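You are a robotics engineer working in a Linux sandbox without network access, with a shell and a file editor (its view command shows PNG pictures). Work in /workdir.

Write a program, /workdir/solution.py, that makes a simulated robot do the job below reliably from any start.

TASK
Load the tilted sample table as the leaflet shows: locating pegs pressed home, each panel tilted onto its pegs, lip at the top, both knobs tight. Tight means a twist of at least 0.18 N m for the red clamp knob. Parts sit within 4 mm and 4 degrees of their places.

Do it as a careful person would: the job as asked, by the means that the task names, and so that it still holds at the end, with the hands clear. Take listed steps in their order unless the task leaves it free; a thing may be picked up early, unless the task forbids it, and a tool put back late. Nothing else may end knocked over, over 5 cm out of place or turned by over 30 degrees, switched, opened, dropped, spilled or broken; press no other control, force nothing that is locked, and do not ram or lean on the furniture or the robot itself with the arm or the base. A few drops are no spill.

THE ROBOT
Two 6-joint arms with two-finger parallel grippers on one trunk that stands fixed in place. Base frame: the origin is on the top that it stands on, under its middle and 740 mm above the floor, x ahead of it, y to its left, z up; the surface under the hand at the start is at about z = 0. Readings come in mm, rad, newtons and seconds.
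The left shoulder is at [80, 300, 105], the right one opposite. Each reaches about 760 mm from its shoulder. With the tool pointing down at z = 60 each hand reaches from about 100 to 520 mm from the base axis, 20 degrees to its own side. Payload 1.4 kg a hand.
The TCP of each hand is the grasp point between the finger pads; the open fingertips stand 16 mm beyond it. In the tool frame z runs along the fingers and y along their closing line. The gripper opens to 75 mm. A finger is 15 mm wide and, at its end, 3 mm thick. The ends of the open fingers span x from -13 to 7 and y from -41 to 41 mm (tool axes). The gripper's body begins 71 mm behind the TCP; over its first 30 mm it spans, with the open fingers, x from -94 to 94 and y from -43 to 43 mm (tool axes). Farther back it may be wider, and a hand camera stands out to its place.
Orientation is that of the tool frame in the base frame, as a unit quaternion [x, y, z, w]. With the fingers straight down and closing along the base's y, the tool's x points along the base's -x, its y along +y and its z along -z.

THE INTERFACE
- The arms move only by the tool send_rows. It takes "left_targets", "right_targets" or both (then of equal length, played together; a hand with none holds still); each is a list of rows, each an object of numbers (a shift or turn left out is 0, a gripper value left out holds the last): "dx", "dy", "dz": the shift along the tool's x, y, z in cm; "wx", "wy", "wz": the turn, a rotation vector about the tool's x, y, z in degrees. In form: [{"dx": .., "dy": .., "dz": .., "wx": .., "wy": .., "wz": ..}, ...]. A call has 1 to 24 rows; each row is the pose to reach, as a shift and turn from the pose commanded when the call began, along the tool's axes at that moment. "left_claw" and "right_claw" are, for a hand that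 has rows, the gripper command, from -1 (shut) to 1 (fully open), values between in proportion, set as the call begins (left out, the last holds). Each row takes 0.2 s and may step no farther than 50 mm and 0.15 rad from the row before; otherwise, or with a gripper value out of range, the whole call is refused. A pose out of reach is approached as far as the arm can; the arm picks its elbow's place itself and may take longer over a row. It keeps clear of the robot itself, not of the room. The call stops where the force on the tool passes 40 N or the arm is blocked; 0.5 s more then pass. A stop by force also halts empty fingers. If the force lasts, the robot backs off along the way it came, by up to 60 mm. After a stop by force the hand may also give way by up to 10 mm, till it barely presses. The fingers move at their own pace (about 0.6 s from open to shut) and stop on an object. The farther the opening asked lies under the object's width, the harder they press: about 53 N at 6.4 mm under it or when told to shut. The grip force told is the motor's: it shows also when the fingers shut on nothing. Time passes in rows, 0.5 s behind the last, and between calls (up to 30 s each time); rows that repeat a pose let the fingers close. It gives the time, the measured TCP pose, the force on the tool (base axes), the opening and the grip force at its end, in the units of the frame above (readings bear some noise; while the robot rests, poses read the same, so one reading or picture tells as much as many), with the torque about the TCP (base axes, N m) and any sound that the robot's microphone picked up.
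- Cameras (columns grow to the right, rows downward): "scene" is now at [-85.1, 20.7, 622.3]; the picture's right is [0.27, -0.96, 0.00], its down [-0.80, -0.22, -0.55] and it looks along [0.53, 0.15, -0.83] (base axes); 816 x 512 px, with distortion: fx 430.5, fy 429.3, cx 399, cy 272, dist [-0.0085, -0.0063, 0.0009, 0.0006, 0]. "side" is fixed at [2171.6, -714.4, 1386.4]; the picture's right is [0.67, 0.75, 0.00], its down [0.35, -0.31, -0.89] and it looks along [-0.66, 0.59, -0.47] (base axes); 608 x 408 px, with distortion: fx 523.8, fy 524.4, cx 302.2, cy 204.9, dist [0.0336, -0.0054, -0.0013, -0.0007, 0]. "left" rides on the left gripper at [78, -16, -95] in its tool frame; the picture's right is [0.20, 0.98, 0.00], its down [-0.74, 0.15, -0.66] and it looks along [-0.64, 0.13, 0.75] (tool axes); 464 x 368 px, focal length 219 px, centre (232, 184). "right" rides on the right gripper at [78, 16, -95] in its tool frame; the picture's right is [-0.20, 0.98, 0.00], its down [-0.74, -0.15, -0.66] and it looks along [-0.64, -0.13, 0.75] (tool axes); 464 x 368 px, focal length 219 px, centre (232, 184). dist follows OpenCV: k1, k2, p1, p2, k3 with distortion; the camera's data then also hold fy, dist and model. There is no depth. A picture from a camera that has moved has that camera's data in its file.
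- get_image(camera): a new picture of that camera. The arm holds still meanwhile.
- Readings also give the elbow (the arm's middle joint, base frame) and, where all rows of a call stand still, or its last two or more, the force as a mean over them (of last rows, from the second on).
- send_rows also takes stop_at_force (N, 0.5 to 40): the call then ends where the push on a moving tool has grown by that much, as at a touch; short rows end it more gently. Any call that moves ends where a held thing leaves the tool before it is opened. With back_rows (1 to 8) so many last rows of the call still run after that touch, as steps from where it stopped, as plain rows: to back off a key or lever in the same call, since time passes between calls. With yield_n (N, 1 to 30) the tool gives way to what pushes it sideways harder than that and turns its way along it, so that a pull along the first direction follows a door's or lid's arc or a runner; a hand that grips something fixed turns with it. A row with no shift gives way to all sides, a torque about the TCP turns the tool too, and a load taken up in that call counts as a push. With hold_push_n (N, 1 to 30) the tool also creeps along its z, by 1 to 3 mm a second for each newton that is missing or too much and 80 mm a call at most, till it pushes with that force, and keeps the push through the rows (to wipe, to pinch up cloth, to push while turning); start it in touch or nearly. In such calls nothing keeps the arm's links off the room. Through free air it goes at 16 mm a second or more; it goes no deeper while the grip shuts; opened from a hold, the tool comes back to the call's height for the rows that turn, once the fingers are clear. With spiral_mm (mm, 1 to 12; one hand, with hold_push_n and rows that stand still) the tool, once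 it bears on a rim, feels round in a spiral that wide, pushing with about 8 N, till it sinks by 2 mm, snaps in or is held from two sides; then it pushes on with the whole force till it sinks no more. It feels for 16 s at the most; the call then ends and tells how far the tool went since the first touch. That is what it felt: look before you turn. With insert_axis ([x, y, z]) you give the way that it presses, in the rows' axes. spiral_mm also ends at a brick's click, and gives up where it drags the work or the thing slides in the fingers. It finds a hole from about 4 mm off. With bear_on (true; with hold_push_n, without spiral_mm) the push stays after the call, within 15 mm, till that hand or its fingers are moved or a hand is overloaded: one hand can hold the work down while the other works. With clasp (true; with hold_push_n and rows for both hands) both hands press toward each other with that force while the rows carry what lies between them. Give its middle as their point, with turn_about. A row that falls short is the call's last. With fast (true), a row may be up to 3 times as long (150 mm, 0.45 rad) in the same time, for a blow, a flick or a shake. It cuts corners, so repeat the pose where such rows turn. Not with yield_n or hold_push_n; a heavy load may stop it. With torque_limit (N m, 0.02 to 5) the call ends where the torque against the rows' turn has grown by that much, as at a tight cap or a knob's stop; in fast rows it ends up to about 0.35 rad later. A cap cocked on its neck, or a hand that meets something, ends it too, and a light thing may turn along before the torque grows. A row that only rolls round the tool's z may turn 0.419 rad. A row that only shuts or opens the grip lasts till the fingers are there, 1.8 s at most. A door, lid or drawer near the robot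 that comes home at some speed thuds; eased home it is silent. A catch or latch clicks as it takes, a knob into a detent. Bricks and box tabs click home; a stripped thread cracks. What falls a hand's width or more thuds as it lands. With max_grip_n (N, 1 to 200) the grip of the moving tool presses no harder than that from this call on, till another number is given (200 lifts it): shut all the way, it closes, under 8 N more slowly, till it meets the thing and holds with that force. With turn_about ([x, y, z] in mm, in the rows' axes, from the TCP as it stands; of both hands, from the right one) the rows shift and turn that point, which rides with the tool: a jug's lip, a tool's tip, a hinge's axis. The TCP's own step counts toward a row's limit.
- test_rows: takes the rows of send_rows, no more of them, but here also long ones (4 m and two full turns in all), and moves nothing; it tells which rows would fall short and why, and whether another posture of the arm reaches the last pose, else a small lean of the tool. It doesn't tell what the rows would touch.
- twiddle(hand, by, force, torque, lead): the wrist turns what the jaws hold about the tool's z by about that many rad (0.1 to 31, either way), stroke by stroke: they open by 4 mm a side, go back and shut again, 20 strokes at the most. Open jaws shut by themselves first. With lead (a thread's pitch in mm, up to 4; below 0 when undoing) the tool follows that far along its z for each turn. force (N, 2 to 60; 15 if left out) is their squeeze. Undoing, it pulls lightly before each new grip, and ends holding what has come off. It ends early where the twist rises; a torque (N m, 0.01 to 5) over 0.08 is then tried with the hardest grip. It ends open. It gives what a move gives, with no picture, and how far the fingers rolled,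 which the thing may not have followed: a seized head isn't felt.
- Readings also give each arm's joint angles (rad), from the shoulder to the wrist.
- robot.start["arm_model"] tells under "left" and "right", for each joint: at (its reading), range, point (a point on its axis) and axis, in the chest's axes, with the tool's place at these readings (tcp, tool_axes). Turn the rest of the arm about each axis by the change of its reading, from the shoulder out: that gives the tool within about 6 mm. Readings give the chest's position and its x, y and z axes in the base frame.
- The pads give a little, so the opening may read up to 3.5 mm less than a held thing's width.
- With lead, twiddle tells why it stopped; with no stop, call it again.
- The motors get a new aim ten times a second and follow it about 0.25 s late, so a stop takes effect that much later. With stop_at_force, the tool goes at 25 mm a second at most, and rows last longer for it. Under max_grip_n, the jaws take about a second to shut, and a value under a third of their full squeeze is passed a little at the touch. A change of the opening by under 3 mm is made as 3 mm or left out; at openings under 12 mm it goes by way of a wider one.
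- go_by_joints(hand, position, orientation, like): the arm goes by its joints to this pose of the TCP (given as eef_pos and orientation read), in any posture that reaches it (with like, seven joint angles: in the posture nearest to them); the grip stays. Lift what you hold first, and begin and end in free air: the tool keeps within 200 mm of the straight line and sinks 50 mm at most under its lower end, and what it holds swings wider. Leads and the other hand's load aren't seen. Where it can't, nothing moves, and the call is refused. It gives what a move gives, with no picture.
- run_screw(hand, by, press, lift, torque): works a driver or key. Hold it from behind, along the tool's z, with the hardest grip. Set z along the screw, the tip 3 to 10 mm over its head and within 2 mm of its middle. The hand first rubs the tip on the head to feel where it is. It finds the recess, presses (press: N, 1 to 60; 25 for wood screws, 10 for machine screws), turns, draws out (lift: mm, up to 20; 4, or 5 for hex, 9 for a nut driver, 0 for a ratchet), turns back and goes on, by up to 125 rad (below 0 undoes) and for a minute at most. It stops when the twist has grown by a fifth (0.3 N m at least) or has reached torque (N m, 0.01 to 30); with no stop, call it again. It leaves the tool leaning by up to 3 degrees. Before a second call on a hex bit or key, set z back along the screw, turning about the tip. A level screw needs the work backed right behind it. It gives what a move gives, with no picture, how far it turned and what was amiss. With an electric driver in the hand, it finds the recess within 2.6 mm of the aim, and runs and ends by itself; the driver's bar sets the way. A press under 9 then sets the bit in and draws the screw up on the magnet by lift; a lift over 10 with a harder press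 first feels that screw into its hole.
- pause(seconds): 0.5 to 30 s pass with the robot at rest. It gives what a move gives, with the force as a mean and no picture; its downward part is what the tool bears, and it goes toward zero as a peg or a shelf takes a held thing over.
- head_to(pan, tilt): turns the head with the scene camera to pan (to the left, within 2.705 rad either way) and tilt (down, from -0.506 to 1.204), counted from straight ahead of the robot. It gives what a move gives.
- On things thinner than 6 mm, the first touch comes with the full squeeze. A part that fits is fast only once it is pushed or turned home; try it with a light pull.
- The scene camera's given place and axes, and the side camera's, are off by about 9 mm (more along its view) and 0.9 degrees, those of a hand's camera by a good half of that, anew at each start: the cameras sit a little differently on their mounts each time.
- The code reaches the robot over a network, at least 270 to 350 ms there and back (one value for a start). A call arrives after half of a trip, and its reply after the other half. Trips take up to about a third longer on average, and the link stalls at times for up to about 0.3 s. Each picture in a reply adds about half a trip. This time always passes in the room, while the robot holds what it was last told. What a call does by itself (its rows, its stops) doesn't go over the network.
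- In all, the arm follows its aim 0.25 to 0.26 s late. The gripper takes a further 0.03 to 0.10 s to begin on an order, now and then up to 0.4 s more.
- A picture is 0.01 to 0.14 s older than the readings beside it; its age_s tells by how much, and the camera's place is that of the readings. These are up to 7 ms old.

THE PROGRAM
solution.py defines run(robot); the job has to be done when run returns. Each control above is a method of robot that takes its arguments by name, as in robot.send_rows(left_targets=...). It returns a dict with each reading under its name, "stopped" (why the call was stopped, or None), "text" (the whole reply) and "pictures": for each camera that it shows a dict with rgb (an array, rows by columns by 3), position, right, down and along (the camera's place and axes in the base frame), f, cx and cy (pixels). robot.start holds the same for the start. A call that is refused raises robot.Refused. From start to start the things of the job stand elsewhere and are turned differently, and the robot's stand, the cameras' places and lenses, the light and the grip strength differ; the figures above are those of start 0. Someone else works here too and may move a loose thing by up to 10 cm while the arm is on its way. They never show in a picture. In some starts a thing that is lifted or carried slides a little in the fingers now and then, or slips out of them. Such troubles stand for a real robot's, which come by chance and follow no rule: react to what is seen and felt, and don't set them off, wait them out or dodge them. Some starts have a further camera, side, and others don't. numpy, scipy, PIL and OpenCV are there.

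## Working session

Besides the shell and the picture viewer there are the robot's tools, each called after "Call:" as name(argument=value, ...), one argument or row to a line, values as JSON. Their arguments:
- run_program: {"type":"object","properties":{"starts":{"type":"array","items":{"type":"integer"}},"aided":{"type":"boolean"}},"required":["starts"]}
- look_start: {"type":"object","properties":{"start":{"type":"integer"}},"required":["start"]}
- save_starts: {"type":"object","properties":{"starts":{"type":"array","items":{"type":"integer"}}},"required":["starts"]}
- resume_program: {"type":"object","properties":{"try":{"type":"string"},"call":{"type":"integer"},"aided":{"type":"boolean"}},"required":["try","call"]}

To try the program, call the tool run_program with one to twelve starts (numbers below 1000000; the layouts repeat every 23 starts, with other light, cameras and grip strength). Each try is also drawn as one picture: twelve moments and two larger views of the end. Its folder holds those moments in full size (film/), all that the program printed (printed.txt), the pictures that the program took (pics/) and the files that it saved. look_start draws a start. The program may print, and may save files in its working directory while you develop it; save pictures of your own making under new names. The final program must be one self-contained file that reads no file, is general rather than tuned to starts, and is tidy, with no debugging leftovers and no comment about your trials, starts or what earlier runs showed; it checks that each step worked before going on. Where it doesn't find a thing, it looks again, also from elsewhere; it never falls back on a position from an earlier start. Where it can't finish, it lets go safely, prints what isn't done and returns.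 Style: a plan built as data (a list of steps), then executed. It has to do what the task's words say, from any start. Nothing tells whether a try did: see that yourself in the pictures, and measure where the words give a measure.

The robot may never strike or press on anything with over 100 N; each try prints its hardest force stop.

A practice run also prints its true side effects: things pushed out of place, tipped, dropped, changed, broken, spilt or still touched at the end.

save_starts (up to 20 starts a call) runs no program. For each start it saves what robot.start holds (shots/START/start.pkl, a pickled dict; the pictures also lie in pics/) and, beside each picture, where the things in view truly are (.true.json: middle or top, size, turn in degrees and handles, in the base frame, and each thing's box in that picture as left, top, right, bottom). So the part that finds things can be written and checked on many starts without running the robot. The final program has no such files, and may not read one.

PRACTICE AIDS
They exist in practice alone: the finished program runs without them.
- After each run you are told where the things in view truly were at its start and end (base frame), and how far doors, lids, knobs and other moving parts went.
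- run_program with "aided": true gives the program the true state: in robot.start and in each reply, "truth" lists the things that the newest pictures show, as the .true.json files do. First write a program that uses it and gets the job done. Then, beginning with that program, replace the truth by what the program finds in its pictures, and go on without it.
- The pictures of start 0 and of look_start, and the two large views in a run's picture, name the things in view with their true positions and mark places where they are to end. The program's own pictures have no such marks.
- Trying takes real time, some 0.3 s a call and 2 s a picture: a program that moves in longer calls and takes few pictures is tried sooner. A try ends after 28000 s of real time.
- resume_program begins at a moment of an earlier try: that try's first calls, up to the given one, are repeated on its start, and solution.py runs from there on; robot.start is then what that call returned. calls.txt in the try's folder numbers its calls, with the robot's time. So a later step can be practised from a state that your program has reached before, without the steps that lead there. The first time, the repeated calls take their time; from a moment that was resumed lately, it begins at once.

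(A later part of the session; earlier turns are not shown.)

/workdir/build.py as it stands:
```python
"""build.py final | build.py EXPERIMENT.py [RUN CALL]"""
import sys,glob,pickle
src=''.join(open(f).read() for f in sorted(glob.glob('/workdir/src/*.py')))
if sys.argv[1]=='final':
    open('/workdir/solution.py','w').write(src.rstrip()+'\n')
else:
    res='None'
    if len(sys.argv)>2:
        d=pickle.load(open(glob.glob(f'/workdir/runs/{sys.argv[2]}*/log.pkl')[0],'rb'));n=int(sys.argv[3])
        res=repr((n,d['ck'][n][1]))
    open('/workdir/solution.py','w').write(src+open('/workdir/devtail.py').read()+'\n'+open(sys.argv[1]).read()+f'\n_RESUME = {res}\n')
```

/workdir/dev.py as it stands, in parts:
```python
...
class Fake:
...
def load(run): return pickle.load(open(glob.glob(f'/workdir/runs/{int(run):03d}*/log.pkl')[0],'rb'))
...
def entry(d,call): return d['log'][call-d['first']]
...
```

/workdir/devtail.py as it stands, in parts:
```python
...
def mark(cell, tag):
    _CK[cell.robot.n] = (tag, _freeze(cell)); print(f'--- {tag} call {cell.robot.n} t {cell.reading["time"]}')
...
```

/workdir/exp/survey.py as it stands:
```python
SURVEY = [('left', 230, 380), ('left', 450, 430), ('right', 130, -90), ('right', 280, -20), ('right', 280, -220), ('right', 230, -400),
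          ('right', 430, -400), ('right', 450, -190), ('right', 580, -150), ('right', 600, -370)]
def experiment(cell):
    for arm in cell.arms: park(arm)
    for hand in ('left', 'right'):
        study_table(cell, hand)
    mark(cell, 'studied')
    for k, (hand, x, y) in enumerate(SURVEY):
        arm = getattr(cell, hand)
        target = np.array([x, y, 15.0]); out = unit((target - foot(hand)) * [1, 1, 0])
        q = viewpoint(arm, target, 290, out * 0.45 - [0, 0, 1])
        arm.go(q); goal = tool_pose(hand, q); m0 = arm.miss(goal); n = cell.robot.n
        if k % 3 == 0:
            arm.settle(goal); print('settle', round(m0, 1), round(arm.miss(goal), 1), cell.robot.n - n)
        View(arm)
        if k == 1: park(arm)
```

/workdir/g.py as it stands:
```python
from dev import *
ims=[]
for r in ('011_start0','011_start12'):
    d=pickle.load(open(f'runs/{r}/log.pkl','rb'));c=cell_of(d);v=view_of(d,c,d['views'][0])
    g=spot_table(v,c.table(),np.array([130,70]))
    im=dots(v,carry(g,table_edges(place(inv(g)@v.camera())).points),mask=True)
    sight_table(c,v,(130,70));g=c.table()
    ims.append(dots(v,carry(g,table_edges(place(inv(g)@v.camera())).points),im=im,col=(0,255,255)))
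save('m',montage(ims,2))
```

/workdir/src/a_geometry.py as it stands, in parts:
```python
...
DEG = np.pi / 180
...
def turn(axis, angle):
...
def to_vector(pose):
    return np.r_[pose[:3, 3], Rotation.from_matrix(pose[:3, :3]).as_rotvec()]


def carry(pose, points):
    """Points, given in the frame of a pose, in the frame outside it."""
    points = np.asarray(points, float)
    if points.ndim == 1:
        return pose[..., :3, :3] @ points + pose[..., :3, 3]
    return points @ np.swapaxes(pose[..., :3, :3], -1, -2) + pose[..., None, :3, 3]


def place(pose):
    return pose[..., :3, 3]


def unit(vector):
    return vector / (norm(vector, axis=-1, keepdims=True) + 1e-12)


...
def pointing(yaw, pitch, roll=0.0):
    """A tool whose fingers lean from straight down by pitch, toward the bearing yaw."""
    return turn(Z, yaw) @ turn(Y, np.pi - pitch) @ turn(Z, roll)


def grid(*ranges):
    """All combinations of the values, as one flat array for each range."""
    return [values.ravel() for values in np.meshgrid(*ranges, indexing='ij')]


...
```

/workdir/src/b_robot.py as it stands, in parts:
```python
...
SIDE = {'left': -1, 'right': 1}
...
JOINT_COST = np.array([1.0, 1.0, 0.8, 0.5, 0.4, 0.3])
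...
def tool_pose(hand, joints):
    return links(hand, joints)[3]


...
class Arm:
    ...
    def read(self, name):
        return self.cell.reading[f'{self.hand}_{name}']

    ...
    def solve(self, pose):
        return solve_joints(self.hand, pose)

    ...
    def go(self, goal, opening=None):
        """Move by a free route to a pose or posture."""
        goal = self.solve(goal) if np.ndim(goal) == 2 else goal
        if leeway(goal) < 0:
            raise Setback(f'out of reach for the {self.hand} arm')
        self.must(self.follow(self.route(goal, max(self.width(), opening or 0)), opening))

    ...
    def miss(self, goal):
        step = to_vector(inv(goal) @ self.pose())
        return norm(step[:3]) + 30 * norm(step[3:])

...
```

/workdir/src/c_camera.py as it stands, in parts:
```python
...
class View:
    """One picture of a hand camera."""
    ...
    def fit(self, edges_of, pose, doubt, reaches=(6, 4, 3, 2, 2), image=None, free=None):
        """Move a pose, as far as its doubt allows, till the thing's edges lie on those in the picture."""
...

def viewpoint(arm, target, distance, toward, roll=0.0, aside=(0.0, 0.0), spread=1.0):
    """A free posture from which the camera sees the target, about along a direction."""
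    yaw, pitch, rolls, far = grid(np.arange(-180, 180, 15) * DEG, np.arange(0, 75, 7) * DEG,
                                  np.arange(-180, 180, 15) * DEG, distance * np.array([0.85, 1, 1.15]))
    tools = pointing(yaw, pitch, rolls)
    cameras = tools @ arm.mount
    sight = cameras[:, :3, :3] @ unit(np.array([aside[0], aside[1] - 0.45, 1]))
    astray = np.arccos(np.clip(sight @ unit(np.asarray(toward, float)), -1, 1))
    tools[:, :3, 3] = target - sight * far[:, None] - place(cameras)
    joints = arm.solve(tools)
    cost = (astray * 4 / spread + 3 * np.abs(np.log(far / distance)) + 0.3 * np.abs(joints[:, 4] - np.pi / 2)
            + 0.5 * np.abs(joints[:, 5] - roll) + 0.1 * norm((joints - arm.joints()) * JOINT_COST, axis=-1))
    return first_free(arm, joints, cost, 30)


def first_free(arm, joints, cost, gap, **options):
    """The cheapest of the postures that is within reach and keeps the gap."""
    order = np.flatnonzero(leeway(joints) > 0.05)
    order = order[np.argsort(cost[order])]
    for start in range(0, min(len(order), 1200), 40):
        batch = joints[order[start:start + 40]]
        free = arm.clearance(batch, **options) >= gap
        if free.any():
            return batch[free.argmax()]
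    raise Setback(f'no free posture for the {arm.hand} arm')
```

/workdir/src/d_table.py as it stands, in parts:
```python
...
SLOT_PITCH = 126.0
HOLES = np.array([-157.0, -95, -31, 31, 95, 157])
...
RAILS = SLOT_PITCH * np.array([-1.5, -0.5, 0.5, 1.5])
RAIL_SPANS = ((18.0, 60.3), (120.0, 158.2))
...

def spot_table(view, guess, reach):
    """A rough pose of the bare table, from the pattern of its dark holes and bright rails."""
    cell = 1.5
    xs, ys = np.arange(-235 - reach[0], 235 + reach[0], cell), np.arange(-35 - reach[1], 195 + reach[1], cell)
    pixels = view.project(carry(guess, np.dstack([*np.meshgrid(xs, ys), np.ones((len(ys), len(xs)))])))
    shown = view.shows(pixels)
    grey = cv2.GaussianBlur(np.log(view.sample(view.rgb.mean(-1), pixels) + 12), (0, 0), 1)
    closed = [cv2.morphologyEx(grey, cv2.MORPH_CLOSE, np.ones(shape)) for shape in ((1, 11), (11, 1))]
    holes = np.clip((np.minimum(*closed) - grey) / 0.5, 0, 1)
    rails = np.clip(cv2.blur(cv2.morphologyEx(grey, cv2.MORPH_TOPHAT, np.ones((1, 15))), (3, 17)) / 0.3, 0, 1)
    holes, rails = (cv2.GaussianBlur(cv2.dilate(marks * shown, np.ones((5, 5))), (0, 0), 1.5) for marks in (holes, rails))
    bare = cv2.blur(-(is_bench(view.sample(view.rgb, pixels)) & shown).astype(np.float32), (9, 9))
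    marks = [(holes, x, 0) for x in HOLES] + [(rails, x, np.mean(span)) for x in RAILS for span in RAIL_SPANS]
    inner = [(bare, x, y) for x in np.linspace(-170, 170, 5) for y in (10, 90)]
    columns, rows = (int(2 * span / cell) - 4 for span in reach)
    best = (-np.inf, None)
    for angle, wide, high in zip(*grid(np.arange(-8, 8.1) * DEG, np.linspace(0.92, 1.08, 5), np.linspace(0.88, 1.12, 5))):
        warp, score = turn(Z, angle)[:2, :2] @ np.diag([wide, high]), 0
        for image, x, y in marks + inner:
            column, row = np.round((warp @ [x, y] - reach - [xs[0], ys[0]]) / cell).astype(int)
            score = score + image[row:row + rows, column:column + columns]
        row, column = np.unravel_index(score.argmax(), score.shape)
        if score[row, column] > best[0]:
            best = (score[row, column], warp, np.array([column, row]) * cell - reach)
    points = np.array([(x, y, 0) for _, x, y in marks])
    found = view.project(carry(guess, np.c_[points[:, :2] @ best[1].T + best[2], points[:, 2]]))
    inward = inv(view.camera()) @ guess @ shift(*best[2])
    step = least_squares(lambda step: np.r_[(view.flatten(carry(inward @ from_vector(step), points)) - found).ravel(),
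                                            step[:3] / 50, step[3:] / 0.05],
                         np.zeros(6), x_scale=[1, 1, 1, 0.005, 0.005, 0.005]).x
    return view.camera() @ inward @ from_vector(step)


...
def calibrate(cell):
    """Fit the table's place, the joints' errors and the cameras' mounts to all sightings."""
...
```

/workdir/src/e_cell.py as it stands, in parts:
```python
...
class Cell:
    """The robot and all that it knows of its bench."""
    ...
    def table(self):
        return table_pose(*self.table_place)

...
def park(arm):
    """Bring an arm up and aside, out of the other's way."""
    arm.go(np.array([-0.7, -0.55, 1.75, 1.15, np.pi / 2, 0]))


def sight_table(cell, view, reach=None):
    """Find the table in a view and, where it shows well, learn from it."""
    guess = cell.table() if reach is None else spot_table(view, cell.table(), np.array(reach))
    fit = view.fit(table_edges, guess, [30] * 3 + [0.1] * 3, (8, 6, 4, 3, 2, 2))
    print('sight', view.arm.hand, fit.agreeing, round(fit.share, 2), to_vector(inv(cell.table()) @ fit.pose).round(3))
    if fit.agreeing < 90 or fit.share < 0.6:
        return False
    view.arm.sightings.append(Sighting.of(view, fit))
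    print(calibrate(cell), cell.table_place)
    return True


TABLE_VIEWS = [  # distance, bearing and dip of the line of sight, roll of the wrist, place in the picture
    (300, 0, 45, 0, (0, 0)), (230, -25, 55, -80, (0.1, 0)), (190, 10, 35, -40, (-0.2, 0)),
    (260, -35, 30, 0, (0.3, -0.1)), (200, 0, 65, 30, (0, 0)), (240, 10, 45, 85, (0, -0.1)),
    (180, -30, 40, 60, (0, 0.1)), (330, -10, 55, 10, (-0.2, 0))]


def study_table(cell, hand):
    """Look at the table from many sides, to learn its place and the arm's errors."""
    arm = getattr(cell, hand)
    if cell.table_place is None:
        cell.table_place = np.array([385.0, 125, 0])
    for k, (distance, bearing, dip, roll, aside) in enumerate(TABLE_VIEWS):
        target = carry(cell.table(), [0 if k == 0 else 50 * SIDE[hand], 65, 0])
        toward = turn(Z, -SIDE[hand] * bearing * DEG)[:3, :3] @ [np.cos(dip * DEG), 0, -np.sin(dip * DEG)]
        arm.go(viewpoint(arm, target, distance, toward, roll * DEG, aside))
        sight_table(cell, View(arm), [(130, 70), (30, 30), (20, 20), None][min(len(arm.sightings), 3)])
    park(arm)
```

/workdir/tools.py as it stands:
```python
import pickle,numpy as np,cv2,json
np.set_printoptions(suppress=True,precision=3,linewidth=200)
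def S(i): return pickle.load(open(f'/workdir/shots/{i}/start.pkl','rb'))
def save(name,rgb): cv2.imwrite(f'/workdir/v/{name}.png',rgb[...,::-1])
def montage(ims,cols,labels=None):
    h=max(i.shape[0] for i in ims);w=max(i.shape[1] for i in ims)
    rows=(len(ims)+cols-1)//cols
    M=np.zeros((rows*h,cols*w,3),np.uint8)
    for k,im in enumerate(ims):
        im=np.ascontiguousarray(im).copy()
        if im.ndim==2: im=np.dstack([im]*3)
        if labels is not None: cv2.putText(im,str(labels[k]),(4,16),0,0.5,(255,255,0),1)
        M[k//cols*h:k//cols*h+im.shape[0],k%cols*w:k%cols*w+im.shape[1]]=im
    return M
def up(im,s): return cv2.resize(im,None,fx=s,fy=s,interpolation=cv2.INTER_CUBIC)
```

View /workdir/v/m.png

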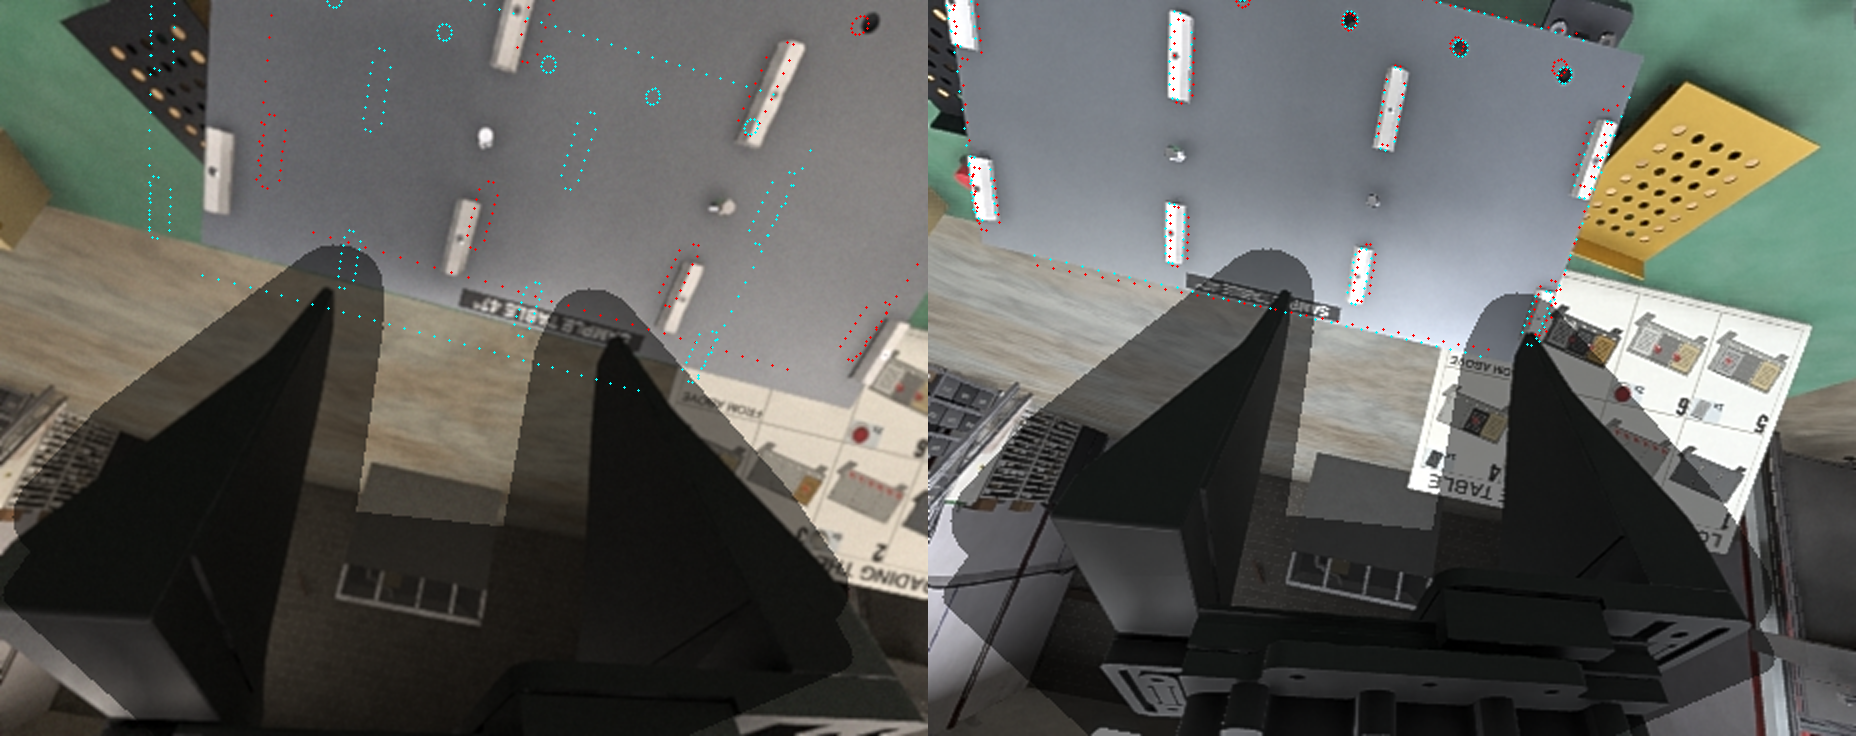

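```bash
cd /workdir && python3 - <<'E'
s=open('src/d_table.py').read()
s=s.replace("np.arange(-235 - reach[0], 235 + reach[0], cell), np.arange(-35 - reach[1], 195 + reach[1], cell)","np.arange(-260 - reach[0], 260 + reach[0], cell), np.arange(-40 - reach[1], 215 + reach[1], cell)")
s=s.replace('''    for angle, wide, high in zip(*grid(np.arange(-8, 8.1) * DEG, np.linspace(0.92, 1.08, 5), np.linspace(0.88, 1.12, 5))):
        warp, score = turn(Z, angle)[:2, :2] @ np.diag([wide, high]), 0
''','''    sizes = 1 + np.linspace(-1, 1, 11) * (0.05 + reach[1] / 600)
    for angle, size, taller in zip(*grid(np.arange(-9, 9.1, 1.5) * DEG, sizes, [0.92, 0.96, 1, 1.04, 1.08])):
        warp, score = turn(Z, angle)[:2, :2] @ np.diag([size, size * taller]), 0
''')
open('src/d_table.py','w').write(s)
s=open('src/e_cell.py').read()
s=s.replace("(300, 0, 45, 0, (0, 0)), (230","(400, 0, 45, 0, (0, 0)), (230").replace("[385.0, 125, 0]","[360.0, 125, 0]").replace("target = carry(cell.table(), [0 if k == 0 else 50 * SIDE[hand], 65, 0])","target = carry(cell.table(), [0 if k == 0 else 50 * SIDE[hand], 55, 0])")
open('src/e_cell.py','w').write(s)
E
python3 g.py; python3 build.py exp/survey.py
```

```text
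sight left 112 0.84 [-70.59 -37.35  54.15   0.01  -0.04   0.  ]
{'left': array([0.29])} [322.98 203.31  -0.02]
sight left 191 0.96 [75.83 -4.    2.71 -0.03 -0.01  0.04]
{'left': array([0.3])} [389.75  61.27   0.02]
```

Call:
run_program(
  starts=[0,22],
  aided=true,
)

```text
start 0: the program ran to its end; ended at 144 s after 70 calls; force stops 0; side effects: none; picture: runs/012_start0/film.png
truly, at the start (base frame, mm): silver sample panel middle [152.0, 460.0, 41.0], turned -122.0 degrees; gold sample panel middle [440.0, 510.0, 41.0], turned -112.0 degrees; black sample panel middle [523.0, -87.0, 41.0], turned -61.0 degrees; white locating peg middle [220.0, 33.0, 10.0], turned -3.0 degrees; white locating peg middle [277.0, 3.0, 10.0], turned -16.0 degrees; white locating peg middle [238.0, -120.0, 25.0], turned -90.0 degrees; white locating peg middle [292.0, -120.0, 25.0], turned -90.0 degrees; white locating peg middle [277.0, -253.0, 10.0], turned 42.0 degrees; white locating peg middle [292.0, -172.0, 25.0], turned -90.0 degrees; red clamp knob middle [417.0, -219.0, 13.0], turned -47.0 degrees; red clamp knob middle [435.0, -332.0, 13.0], turned -76.0 degrees; peg block middle [265.0, -120.0, 10.0], turned -90.0 degrees; panel rest middle [152.0, 460.0, 15.0], turned -122.0 degrees; panel rest middle [523.0, -87.0, 15.0], turned -61.0 degrees; panel rest middle [440.0, 510.0, 15.0], turned -112.0 degrees; batch tag carton middle [700.0, -435.0, 45.0], turned -101.0 degrees
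truly, at the end (base frame, mm): silver sample panel middle [152.0, 460.0, 41.0], turned -122.0 degrees; gold sample panel middle [440.0, 510.0, 41.0], turned -112.0 degrees; black sample panel middle [523.0, -87.0, 41.0], turned -61.0 degrees; white locating peg middle [220.0, 33.0, 10.0], turned -3.0 degrees; white locating peg middle [277.0, 3.0, 10.0], turned -16.0 degrees; white locating peg middle [238.0, -120.0, 25.0], turned -90.0 degrees; white locating peg middle [292.0, -120.0, 25.0], turned -90.0 degrees; white locating peg middle [277.0, -253.0, 10.0], turned 42.0 degrees; white locating peg middle [292.0, -172.0, 25.0], turned -90.0 degrees; red clamp knob middle [417.0, -219.0, 13.0], turned -47.0 degrees; red clamp knob middle [435.0, -332.0, 13.0], turned -76.0 degrees; batch tag carton middle [700.0, -435.0, 45.0], turned -101.0 degrees; panel rest middle [152.0, 460.0, 15.0], turned -122.0 degrees; panel rest middle [440.0, 510.0, 15.0], turned -112.0 degrees; panel rest middle [523.0, -87.0, 15.0], turned -61.0 degrees; peg block middle [265.0, -120.0, 10.0], turned -90.0 degrees
sight left 151 0.87 [-62.64 -16.36  38.04   0.02  -0.03  -0.  ]
{'left': array([0.45])} [315.6  193.78  -0.02]
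sight left 169 0.88 [-16.99   8.37  -2.07  -0.04   0.    -0.01]
{'left': array([0.59, 0.92])} [334.13 200.54  -0.01]
sight left 75 0.79 [-0.73 -8.88  5.62 -0.01  0.01 -0.  ]
sight left 193 0.95 [-9.73  1.86 -3.15  0.    0.   -0.  ]
{'left': array([0.85, 1.34, 0.9 ])} [327.79 204.8   -0.01]
sight left 81 0.83 [ 0.7  -1.59  0.92  0.    0.02 -0.01]
sight left 130 0.88 [ 2.75 -6.17 -2.95 -0.02  0.02 -0.  ]
{'left': array([0.86, 0.74, 0.82, 1.54])} [330.93 202.93   0.  ]
sight left 119 0.97 [-0.07 -3.37  1.49 -0.01 -0.    0.01]
{'left': array([1.34, 1.69, 1.17, 2.35, 1.56])} [332.37 202.48   0.  ]
sight left 190 0.87 [-0.82 -0.77 -0.35 -0.    0.   -0.  ]
{'left': array([1.48, 1.99, 1.3 , 2.35, 1.55, 0.79])} [331.76 202.57   0.  ]
sight right 150 0.92 [-2.57 16.61  4.84 -0.01 -0.01 -0.07]
{'left': array([1.48, 1.98, 1.3 , 2.37, 1.56, 0.8 ]), 'right': array([0.39])} [330.28 198.65  -0.01]
sight right 183 0.88 [ 2.53 -4.9   3.63  0.01  0.01  0.  ]
{'left': array([1.48, 2.  , 1.3 , 2.34, 1.55, 0.78]), 'right': array([0.96, 0.37])} [331.15 200.82  -0.  ]
sight right 121 0.87 [-1.33  1.86 -1.47 -0.02 -0.01 -0.01]
{'left': array([1.49, 2.  , 1.3 , 2.33, 1.54, 0.77]), 'right': array([0.68, 0.96, 1.21])} [332.12 203.31   0.01]
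sight right 182 0.88 [ 0.57  0.98  0.16 -0.    0.   -0.  ]
{'left': array([1.49, 2.02, 1.31, 2.31, 1.53, 0.76]), 'right': array([0.65, 1.41, 1.71, 1.08])} [332.15 203.21   0.01]
sight right 106 0.88 [-0.26 -4.83 -1.03 -0.01 -0.01  0.01]
{'left': array([1.49, 2.03, 1.31, 2.31, 1.54, 0.76]), 'right': array([1.03, 1.66, 2.12, 1.42, 1.45])} [331.96 202.76   0.  ]
sight right 133 0.9 [ 0.41  1.32 -0.04 -0.01 -0.   -0.  ]
{'left': array([1.5 , 2.06, 1.32, 2.27, 1.53, 0.75]), 'right': array([1.15, 1.96, 2.23, 1.72, 1.76, 1.55])} [331.96 202.29   0.  ]
sight right 128 0.76 [ 0.53  1.37  0.86 -0.01  0.01 -0.  ]
{'left': array([1.51, 2.07, 1.32, 2.26, 1.53, 0.75]), 'right': array([1.05, 2.08, 2.16, 1.65, 2.14, 1.48, 1.01])} [332.04 202.36   0.  ]
sight right 162 0.92 [ 0.33  0.93 -0.27 -0.   -0.   -0.  ]
{'left': array([1.5 , 2.07, 1.32, 2.26, 1.53, 0.75]), 'right': array([1.16, 2.18, 2.43, 1.73, 2.18, 1.13, 1.12, 1.12])} [331.95 202.16   0.  ]
--- studied call 39 t 97.8
settle 1.6 1.1 1
settle 2.5 2.6 4
settle 4.2 0.3 2
settle 2.1 0.8 3
calls 70 pictures 26 cpu 5.6

start 22: the program ran to its end; ended at 146 s after 75 calls; force stops 0; side effects: none; picture: runs/012_start22/film.png
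truly, at the start (base frame, mm): silver sample panel middle [244.0, 258.0, 41.0], turned -89.0 degrees; gold sample panel middle [469.0, 342.0, 41.0], turned -111.0 degrees; black sample panel middle [459.0, -296.0, 41.0], turned -71.0 degrees; white locating peg middle [181.0, -125.0, 10.0], turned 5.0 degrees; white locating peg middle [221.0, -340.0, 25.0], turned -89.0 degrees; white locating peg middle [275.0, -339.0, 25.0], turned -89.0 degrees; white locating peg middle [154.0, -394.0, 10.0], turned 18.0 degrees; white locating peg middle [276.0, -391.0, 25.0], turned -89.0 degrees; red clamp knob middle [358.0, -498.0, 13.0], turned 12.0 degrees; red clamp knob middle [427.0, -456.0, 13.0], turned 65.0 degrees; panel rest middle [469.0, 342.0, 15.0], turned -111.0 degrees; panel rest middle [244.0, 258.0, 15.0], turned -89.0 degrees; leaflet middle [678.0, 414.0, 133.0], turned -92.0 degrees; peg block middle [248.0, -340.0, 10.0], turned -89.0 degrees; panel rest middle [459.0, -296.0, 15.0], turned -71.0 degrees
truly, at the end (base frame, mm): silver sample panel middle [244.0, 258.0, 41.0], turned -89.0 degrees; gold sample panel middle [469.0, 342.0, 41.0], turned -111.0 degrees; black sample panel middle [459.0, -296.0, 41.0], turned -71.0 degrees; white locating peg middle [181.0, -125.0, 10.0], turned 5.0 degrees; white locating peg middle [221.0, -340.0, 25.0], turned -89.0 degrees; white locating peg middle [275.0, -339.0, 25.0], turned -89.0 degrees; red clamp knob middle [358.0, -498.0, 13.0], turned 12.0 degrees; red clamp knob middle [427.0, -456.0, 13.0], turned 65.0 degrees; panel rest middle [459.0, -296.0, 15.0], turned -71.0 degrees; peg block middle [248.0, -340.0, 10.0], turned -89.0 degrees; panel rest middle [244.0, 258.0, 15.0], turned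 -89.0 degrees; batch tag carton middle [700.0, -635.0, 45.0], turned -101.0 degrees; panel rest middle [469.0, 342.0, 15.0], turned -111.0 degrees
sight left 106 0.58 [-109.17   -2.04   21.54    0.05   -0.05   -0.  ]
sight left 131 0.82 [ 12.8  -21.88  25.22   0.01  -0.05   0.01]
{'left': array([0.24])} [325.72 123.47  -0.03]
sight left 66 0.64 [-5.87 -0.47  0.3  -0.03  0.09  0.  ]
sight left 183 0.89 [ 4.29  8.09  1.29  0.01 -0.01 -0.  ]
{'left': array([0.86, 0.73])} [330.48 128.72  -0.01]
sight left 23 0.16 [ -7.94   3.93 -13.42  -0.03  -0.04  -0.15]
sight left 29 0.19 [-8.2  -1.12 -9.18  0.07 -0.01 -0.06]
sight left 127 0.91 [-1.91 -1.62 -0.18 -0.   -0.   -0.  ]
{'left': array([1.31, 1.02, 0.47])} [328.27 128.67   0.  ]
sight left 78 0.5 [-1.45  1.91 -0.76  0.02  0.01  0.01]
sight right 197 0.88 [111.32   4.37  18.11  -0.03   0.02  -0.13]
{'left': array([1.42, 1.05, 0.62]), 'right': array([31.53])} [311.96 101.09  -0.09]
sight right 64 0.27 [-18.84 -31.68   3.96  -0.17  -0.01   0.09]
sight right 25 0.19 [16.5  10.68 14.2  -0.03  0.01  0.07]
sight right 60 0.28 [12.38  0.46 16.11 -0.14 -0.07  0.04]
sight right 14 0.14 [-20.52  38.5   22.11  -0.01  -0.03   0.05]
sight right 150 0.86 [12.88 21.38 -3.04 -0.02  0.18 -0.04]
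{'left': array([1.87, 1.34, 0.84]), 'right': array([32.63, 37.74])} [321.44 106.55  -0.05]
sight right 32 0.12 [11.97 16.3  11.72 -0.06  0.   -0.04]
sight right 57 0.27 [ 9.11 11.78 10.42  0.07  0.18 -0.02]
--- studied call 39 t 95.2
settle 2.5 1.0 3
settle 37.1 3.8 4
settle 53.6 8.6 4
settle 4.8 4.0 4
calls 75 pictures 26 cpu 6.7
```

```bash
cd /workdir && cat > g.py <<'E'
from dev import *
d=pickle.load(open(f'runs/012_start22/log.pkl','rb'))
ims=[entry(d,v['call'])[2]['pictures'][v['hand']]['rgb'] for v in d['views']]
save('m',montage(ims[:4]+ims[8:9]+ims[16:23],4))
E
python3 g.py
```

```text
(no output)
```

View /workdir/v/m.png

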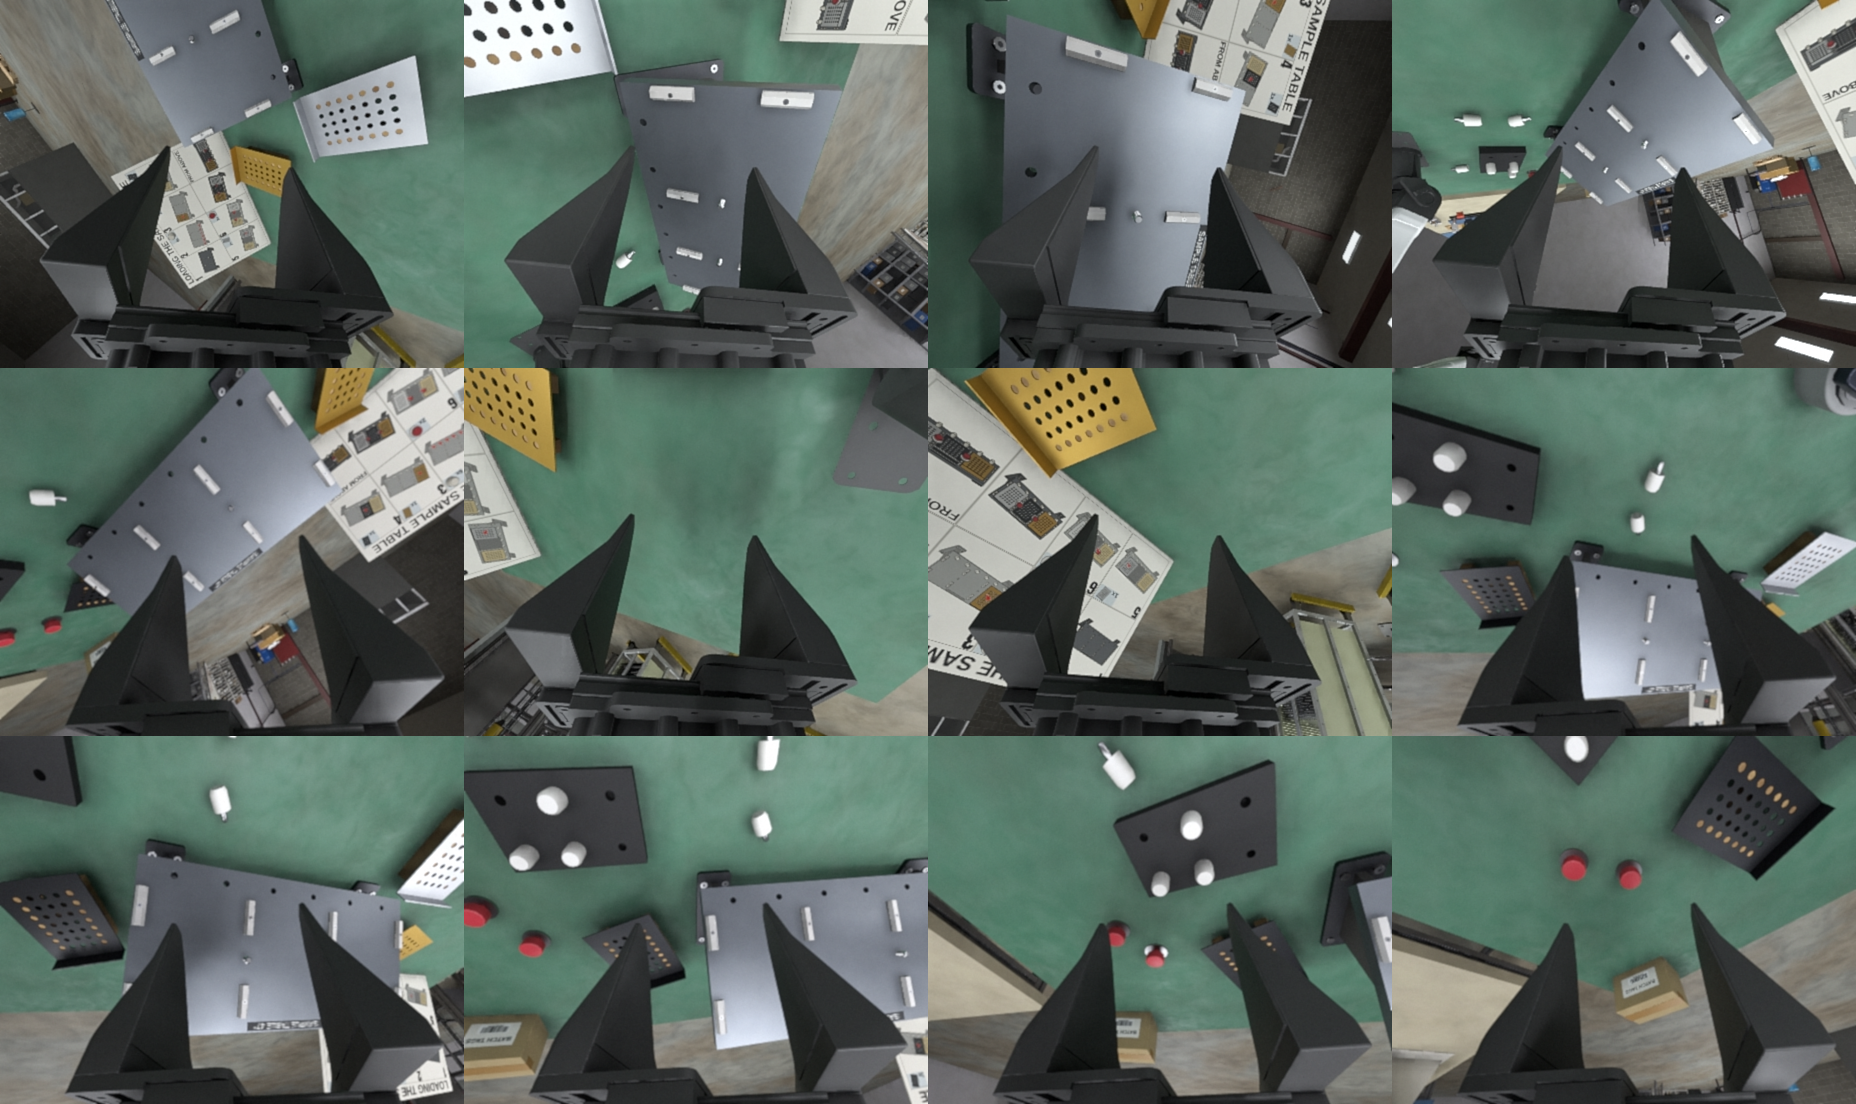

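```bash
cd /workdir && python3 - <<'E'
s=open('src/c_camera.py').read()
a=s.index("def viewpoint(");b=s.index("def first_free(")
s=s[:a]+'''def viewpoint(arm, points, distance, toward, roll=None, aside=(0.0, 0.0), gap=30):
    """A free posture from which the camera sees the points, about along a direction."""
    points = np.atleast_2d(points)
    yaw, pitch, rolls, far = grid(np.arange(-180, 180, 15) * DEG, np.arange(0, 75, 7) * DEG,
                                  np.arange(-180, 180, 15) * DEG, distance * np.array([0.85, 1, 1.15]))
    tools = pointing(yaw, pitch, rolls)
    cameras = tools @ arm.mount
    sight = cameras[:, :3, :3] @ unit(np.array([aside[0], aside[1] - 0.45, 1]))
    astray = np.arccos(np.clip(sight @ unit(np.asarray(toward, float)), -1, 1))
    tools[:, :3, 3] = points.mean(0) - sight * far[:, None] - place(cameras)
    joints = arm.solve(tools)
    seen = carry(inv(tools @ arm.mount), points)
    across, down = np.moveaxis(seen[..., :2] / np.maximum(seen[..., 2:], 1), -1, 0)
    shown = (np.abs(across) < 0.97) & (down > -0.78) & (down < np.maximum(-0.15, 0.8 * np.abs(across) - 0.45))
    cost = (4 * astray + 3 * np.abs(np.log(far / distance)) - 5 * shown.mean(-1) + 0.3 * np.abs(joints[:, 4] - np.pi / 2)
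            + 0.15 * norm((joints - arm.joints()) * JOINT_COST, axis=-1))
    if roll is not None:
        cost += 1.2 * np.abs(joints[:, 5] - roll)
    return first_free(arm, joints, cost, gap)


'''+s[b:]
open('src/c_camera.py','w').write(s)
s=open('src/d_table.py').read()
s=s.replace("np.arange(-260 - reach[0], 260 + reach[0], cell), np.arange(-40 - reach[1], 215 + reach[1], cell)","np.arange(-380 - reach[0], 380 + reach[0], cell), np.arange(-70 - reach[1], 235 + reach[1], cell)")
s=s.replace('''    inner = [(bare, x, y) for x in np.linspace(-170, 170, 5) for y in (10, 90)]
''','''    against = [(bare, x, y) for x in np.linspace(-170, 170, 5) for y in (10, 90)]
    against += [(-0.5 * rails, side * 2.5 * SLOT_PITCH, np.mean(span)) for side in (-1, 1) for span in RAIL_SPANS]
''').replace("marks + inner","marks + against")
s=s.replace("def spot_table(","def table_marks():\n    \"\"\"The holes, then the middles of the rails.\"\"\"\n    return np.array([(x, 0, 0) for x in HOLES] + [(x, np.mean(span), 0) for x in RAILS for span in RAIL_SPANS])\n\n\ndef spot_table(")
s=s.replace("    marks = [(holes, x, 0) for x in HOLES] + [(rails, x, np.mean(span)) for x in RAILS for span in RAIL_SPANS]\n","    points = table_marks()\n    marks = [(rails if y else holes, x, y) for x, y, _ in points]\n").replace("    points = np.array([(x, y, 0) for _, x, y in marks])\n","")
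open('src/d_table.py','w').write(s)
s=open('src/e_cell.py').read()
a=s.index("TABLE_VIEWS = [")
s=s[:a]+'''TABLE_VIEWS = [  # distance, bearing and dip of the line of sight, roll of the wrist, place in the picture
    (330, 0, 50, None, (0, 0)), (240, -25, 55, -80, (0.1, 0)), (200, 10, 35, -30, (-0.2, 0)),
    (270, -35, 30, 0, (0.3, -0.1)), (210, 0, 65, 30, (0, 0)), (250, 10, 45, 85, (0, -0.1)),
    (190, -30, 40, 60, (0, 0.1)), (300, -10, 55, 10, (-0.2, 0))]


def line_of_sight(bearing, dip):
    return np.array([np.cos(bearing) * np.cos(dip), np.sin(bearing) * np.cos(dip), -np.sin(dip)])


def study_table(cell, hand):
    """Look at the table from many sides, to learn its place and the arm's errors."""
    arm = getattr(cell, hand)
    if cell.table_place is None:
        cell.table_place = np.array([350.0, 100, 0])
        arm.go(viewpoint(arm, carry(cell.table(), table_marks() * [1.5, 1, 1]), 420, line_of_sight(0, 50 * DEG)))
        sight_table(cell, View(arm), (170, 70))
    for k, (distance, bearing, dip, roll, aside) in enumerate(TABLE_VIEWS):
        marks = table_marks()
        marks = marks[SIDE[hand] * marks[:, X] > 130 - 1.1 * distance]
        toward = line_of_sight(-SIDE[hand] * bearing * DEG, dip * DEG)
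        arm.go(viewpoint(arm, carry(cell.table(), marks), distance, toward, roll and roll * DEG, aside))
        sight_table(cell, View(arm), [(50, 50), (40, 40), (20, 20), None][min(len(arm.sightings), 3)])
    park(arm)


'''
s=s.replace("""    print('sight', view.arm.hand, fit.agreeing, round(fit.share, 2), to_vector(inv(cell.table()) @ fit.pose).round(3))
""","""    print(view.arm.hand[0], fit.agreeing, round(fit.share, 2), to_vector(inv(cell.table()) @ fit.pose)[:3].round(), end='; ')
""").replace("    print(calibrate(cell), cell.table_place)\n","    cell.misfits = calibrate(cell)\n").replace("fit.agreeing < 90 or fit.share < 0.6","fit.agreeing < 70 or fit.share < 0.7")
open('src/e_cell.py','w').write(s)
s=open('exp/survey.py').read()
s=s.replace("    mark(cell, 'studied')","    print(cell.misfits, cell.table_place)\n    mark(cell, 'studied')").replace("print('settle', round(m0, 1), round(arm.miss(goal), 1), cell.robot.n - n)","print('settle', round(m0, 1), round(arm.miss(goal), 1), cell.robot.n - n, end='; ')")
open('exp/survey.py','w').write(s)
E
cat > g.py <<'E'
from dev import *
import time
c=Cell(Fake(S(12)));c.table_place=np.array([350.,100,0]);arm=c.left
q=viewpoint(arm, carry(c.table(), table_marks() * [1.5, 1, 1]), 420, line_of_sight(0, 50 * DEG));C=tool_pose(arm.hand,q)@arm.mount
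print(q,C)
p=carry(inv(C),carry(c.table(), table_marks() * [1.5, 1, 1]));print((p[:,:2]/p[:,2:]).T)
E
python3 g.py;  python3 build.py exp/survey.py
```

```text
[ 0.92 -0.27  1.43  1.48  1.93  0.56] [[  0.1    0.26   0.96 110.1 ]
 [  0.99   0.09  -0.12 152.58]
 [ -0.12   0.96  -0.25 319.2 ]
 [  0.     0.     0.     1.  ]]
[[ 0.86  0.5   0.16 -0.15 -0.44 -0.7   0.98  0.84  0.3   0.26 -0.28 -0.25 -0.79 -0.7 ]
 [-0.63 -0.63 -0.63 -0.64 -0.64 -0.64 -0.46 -0.13 -0.48 -0.17 -0.5  -0.2  -0.51 -0.23]]
```

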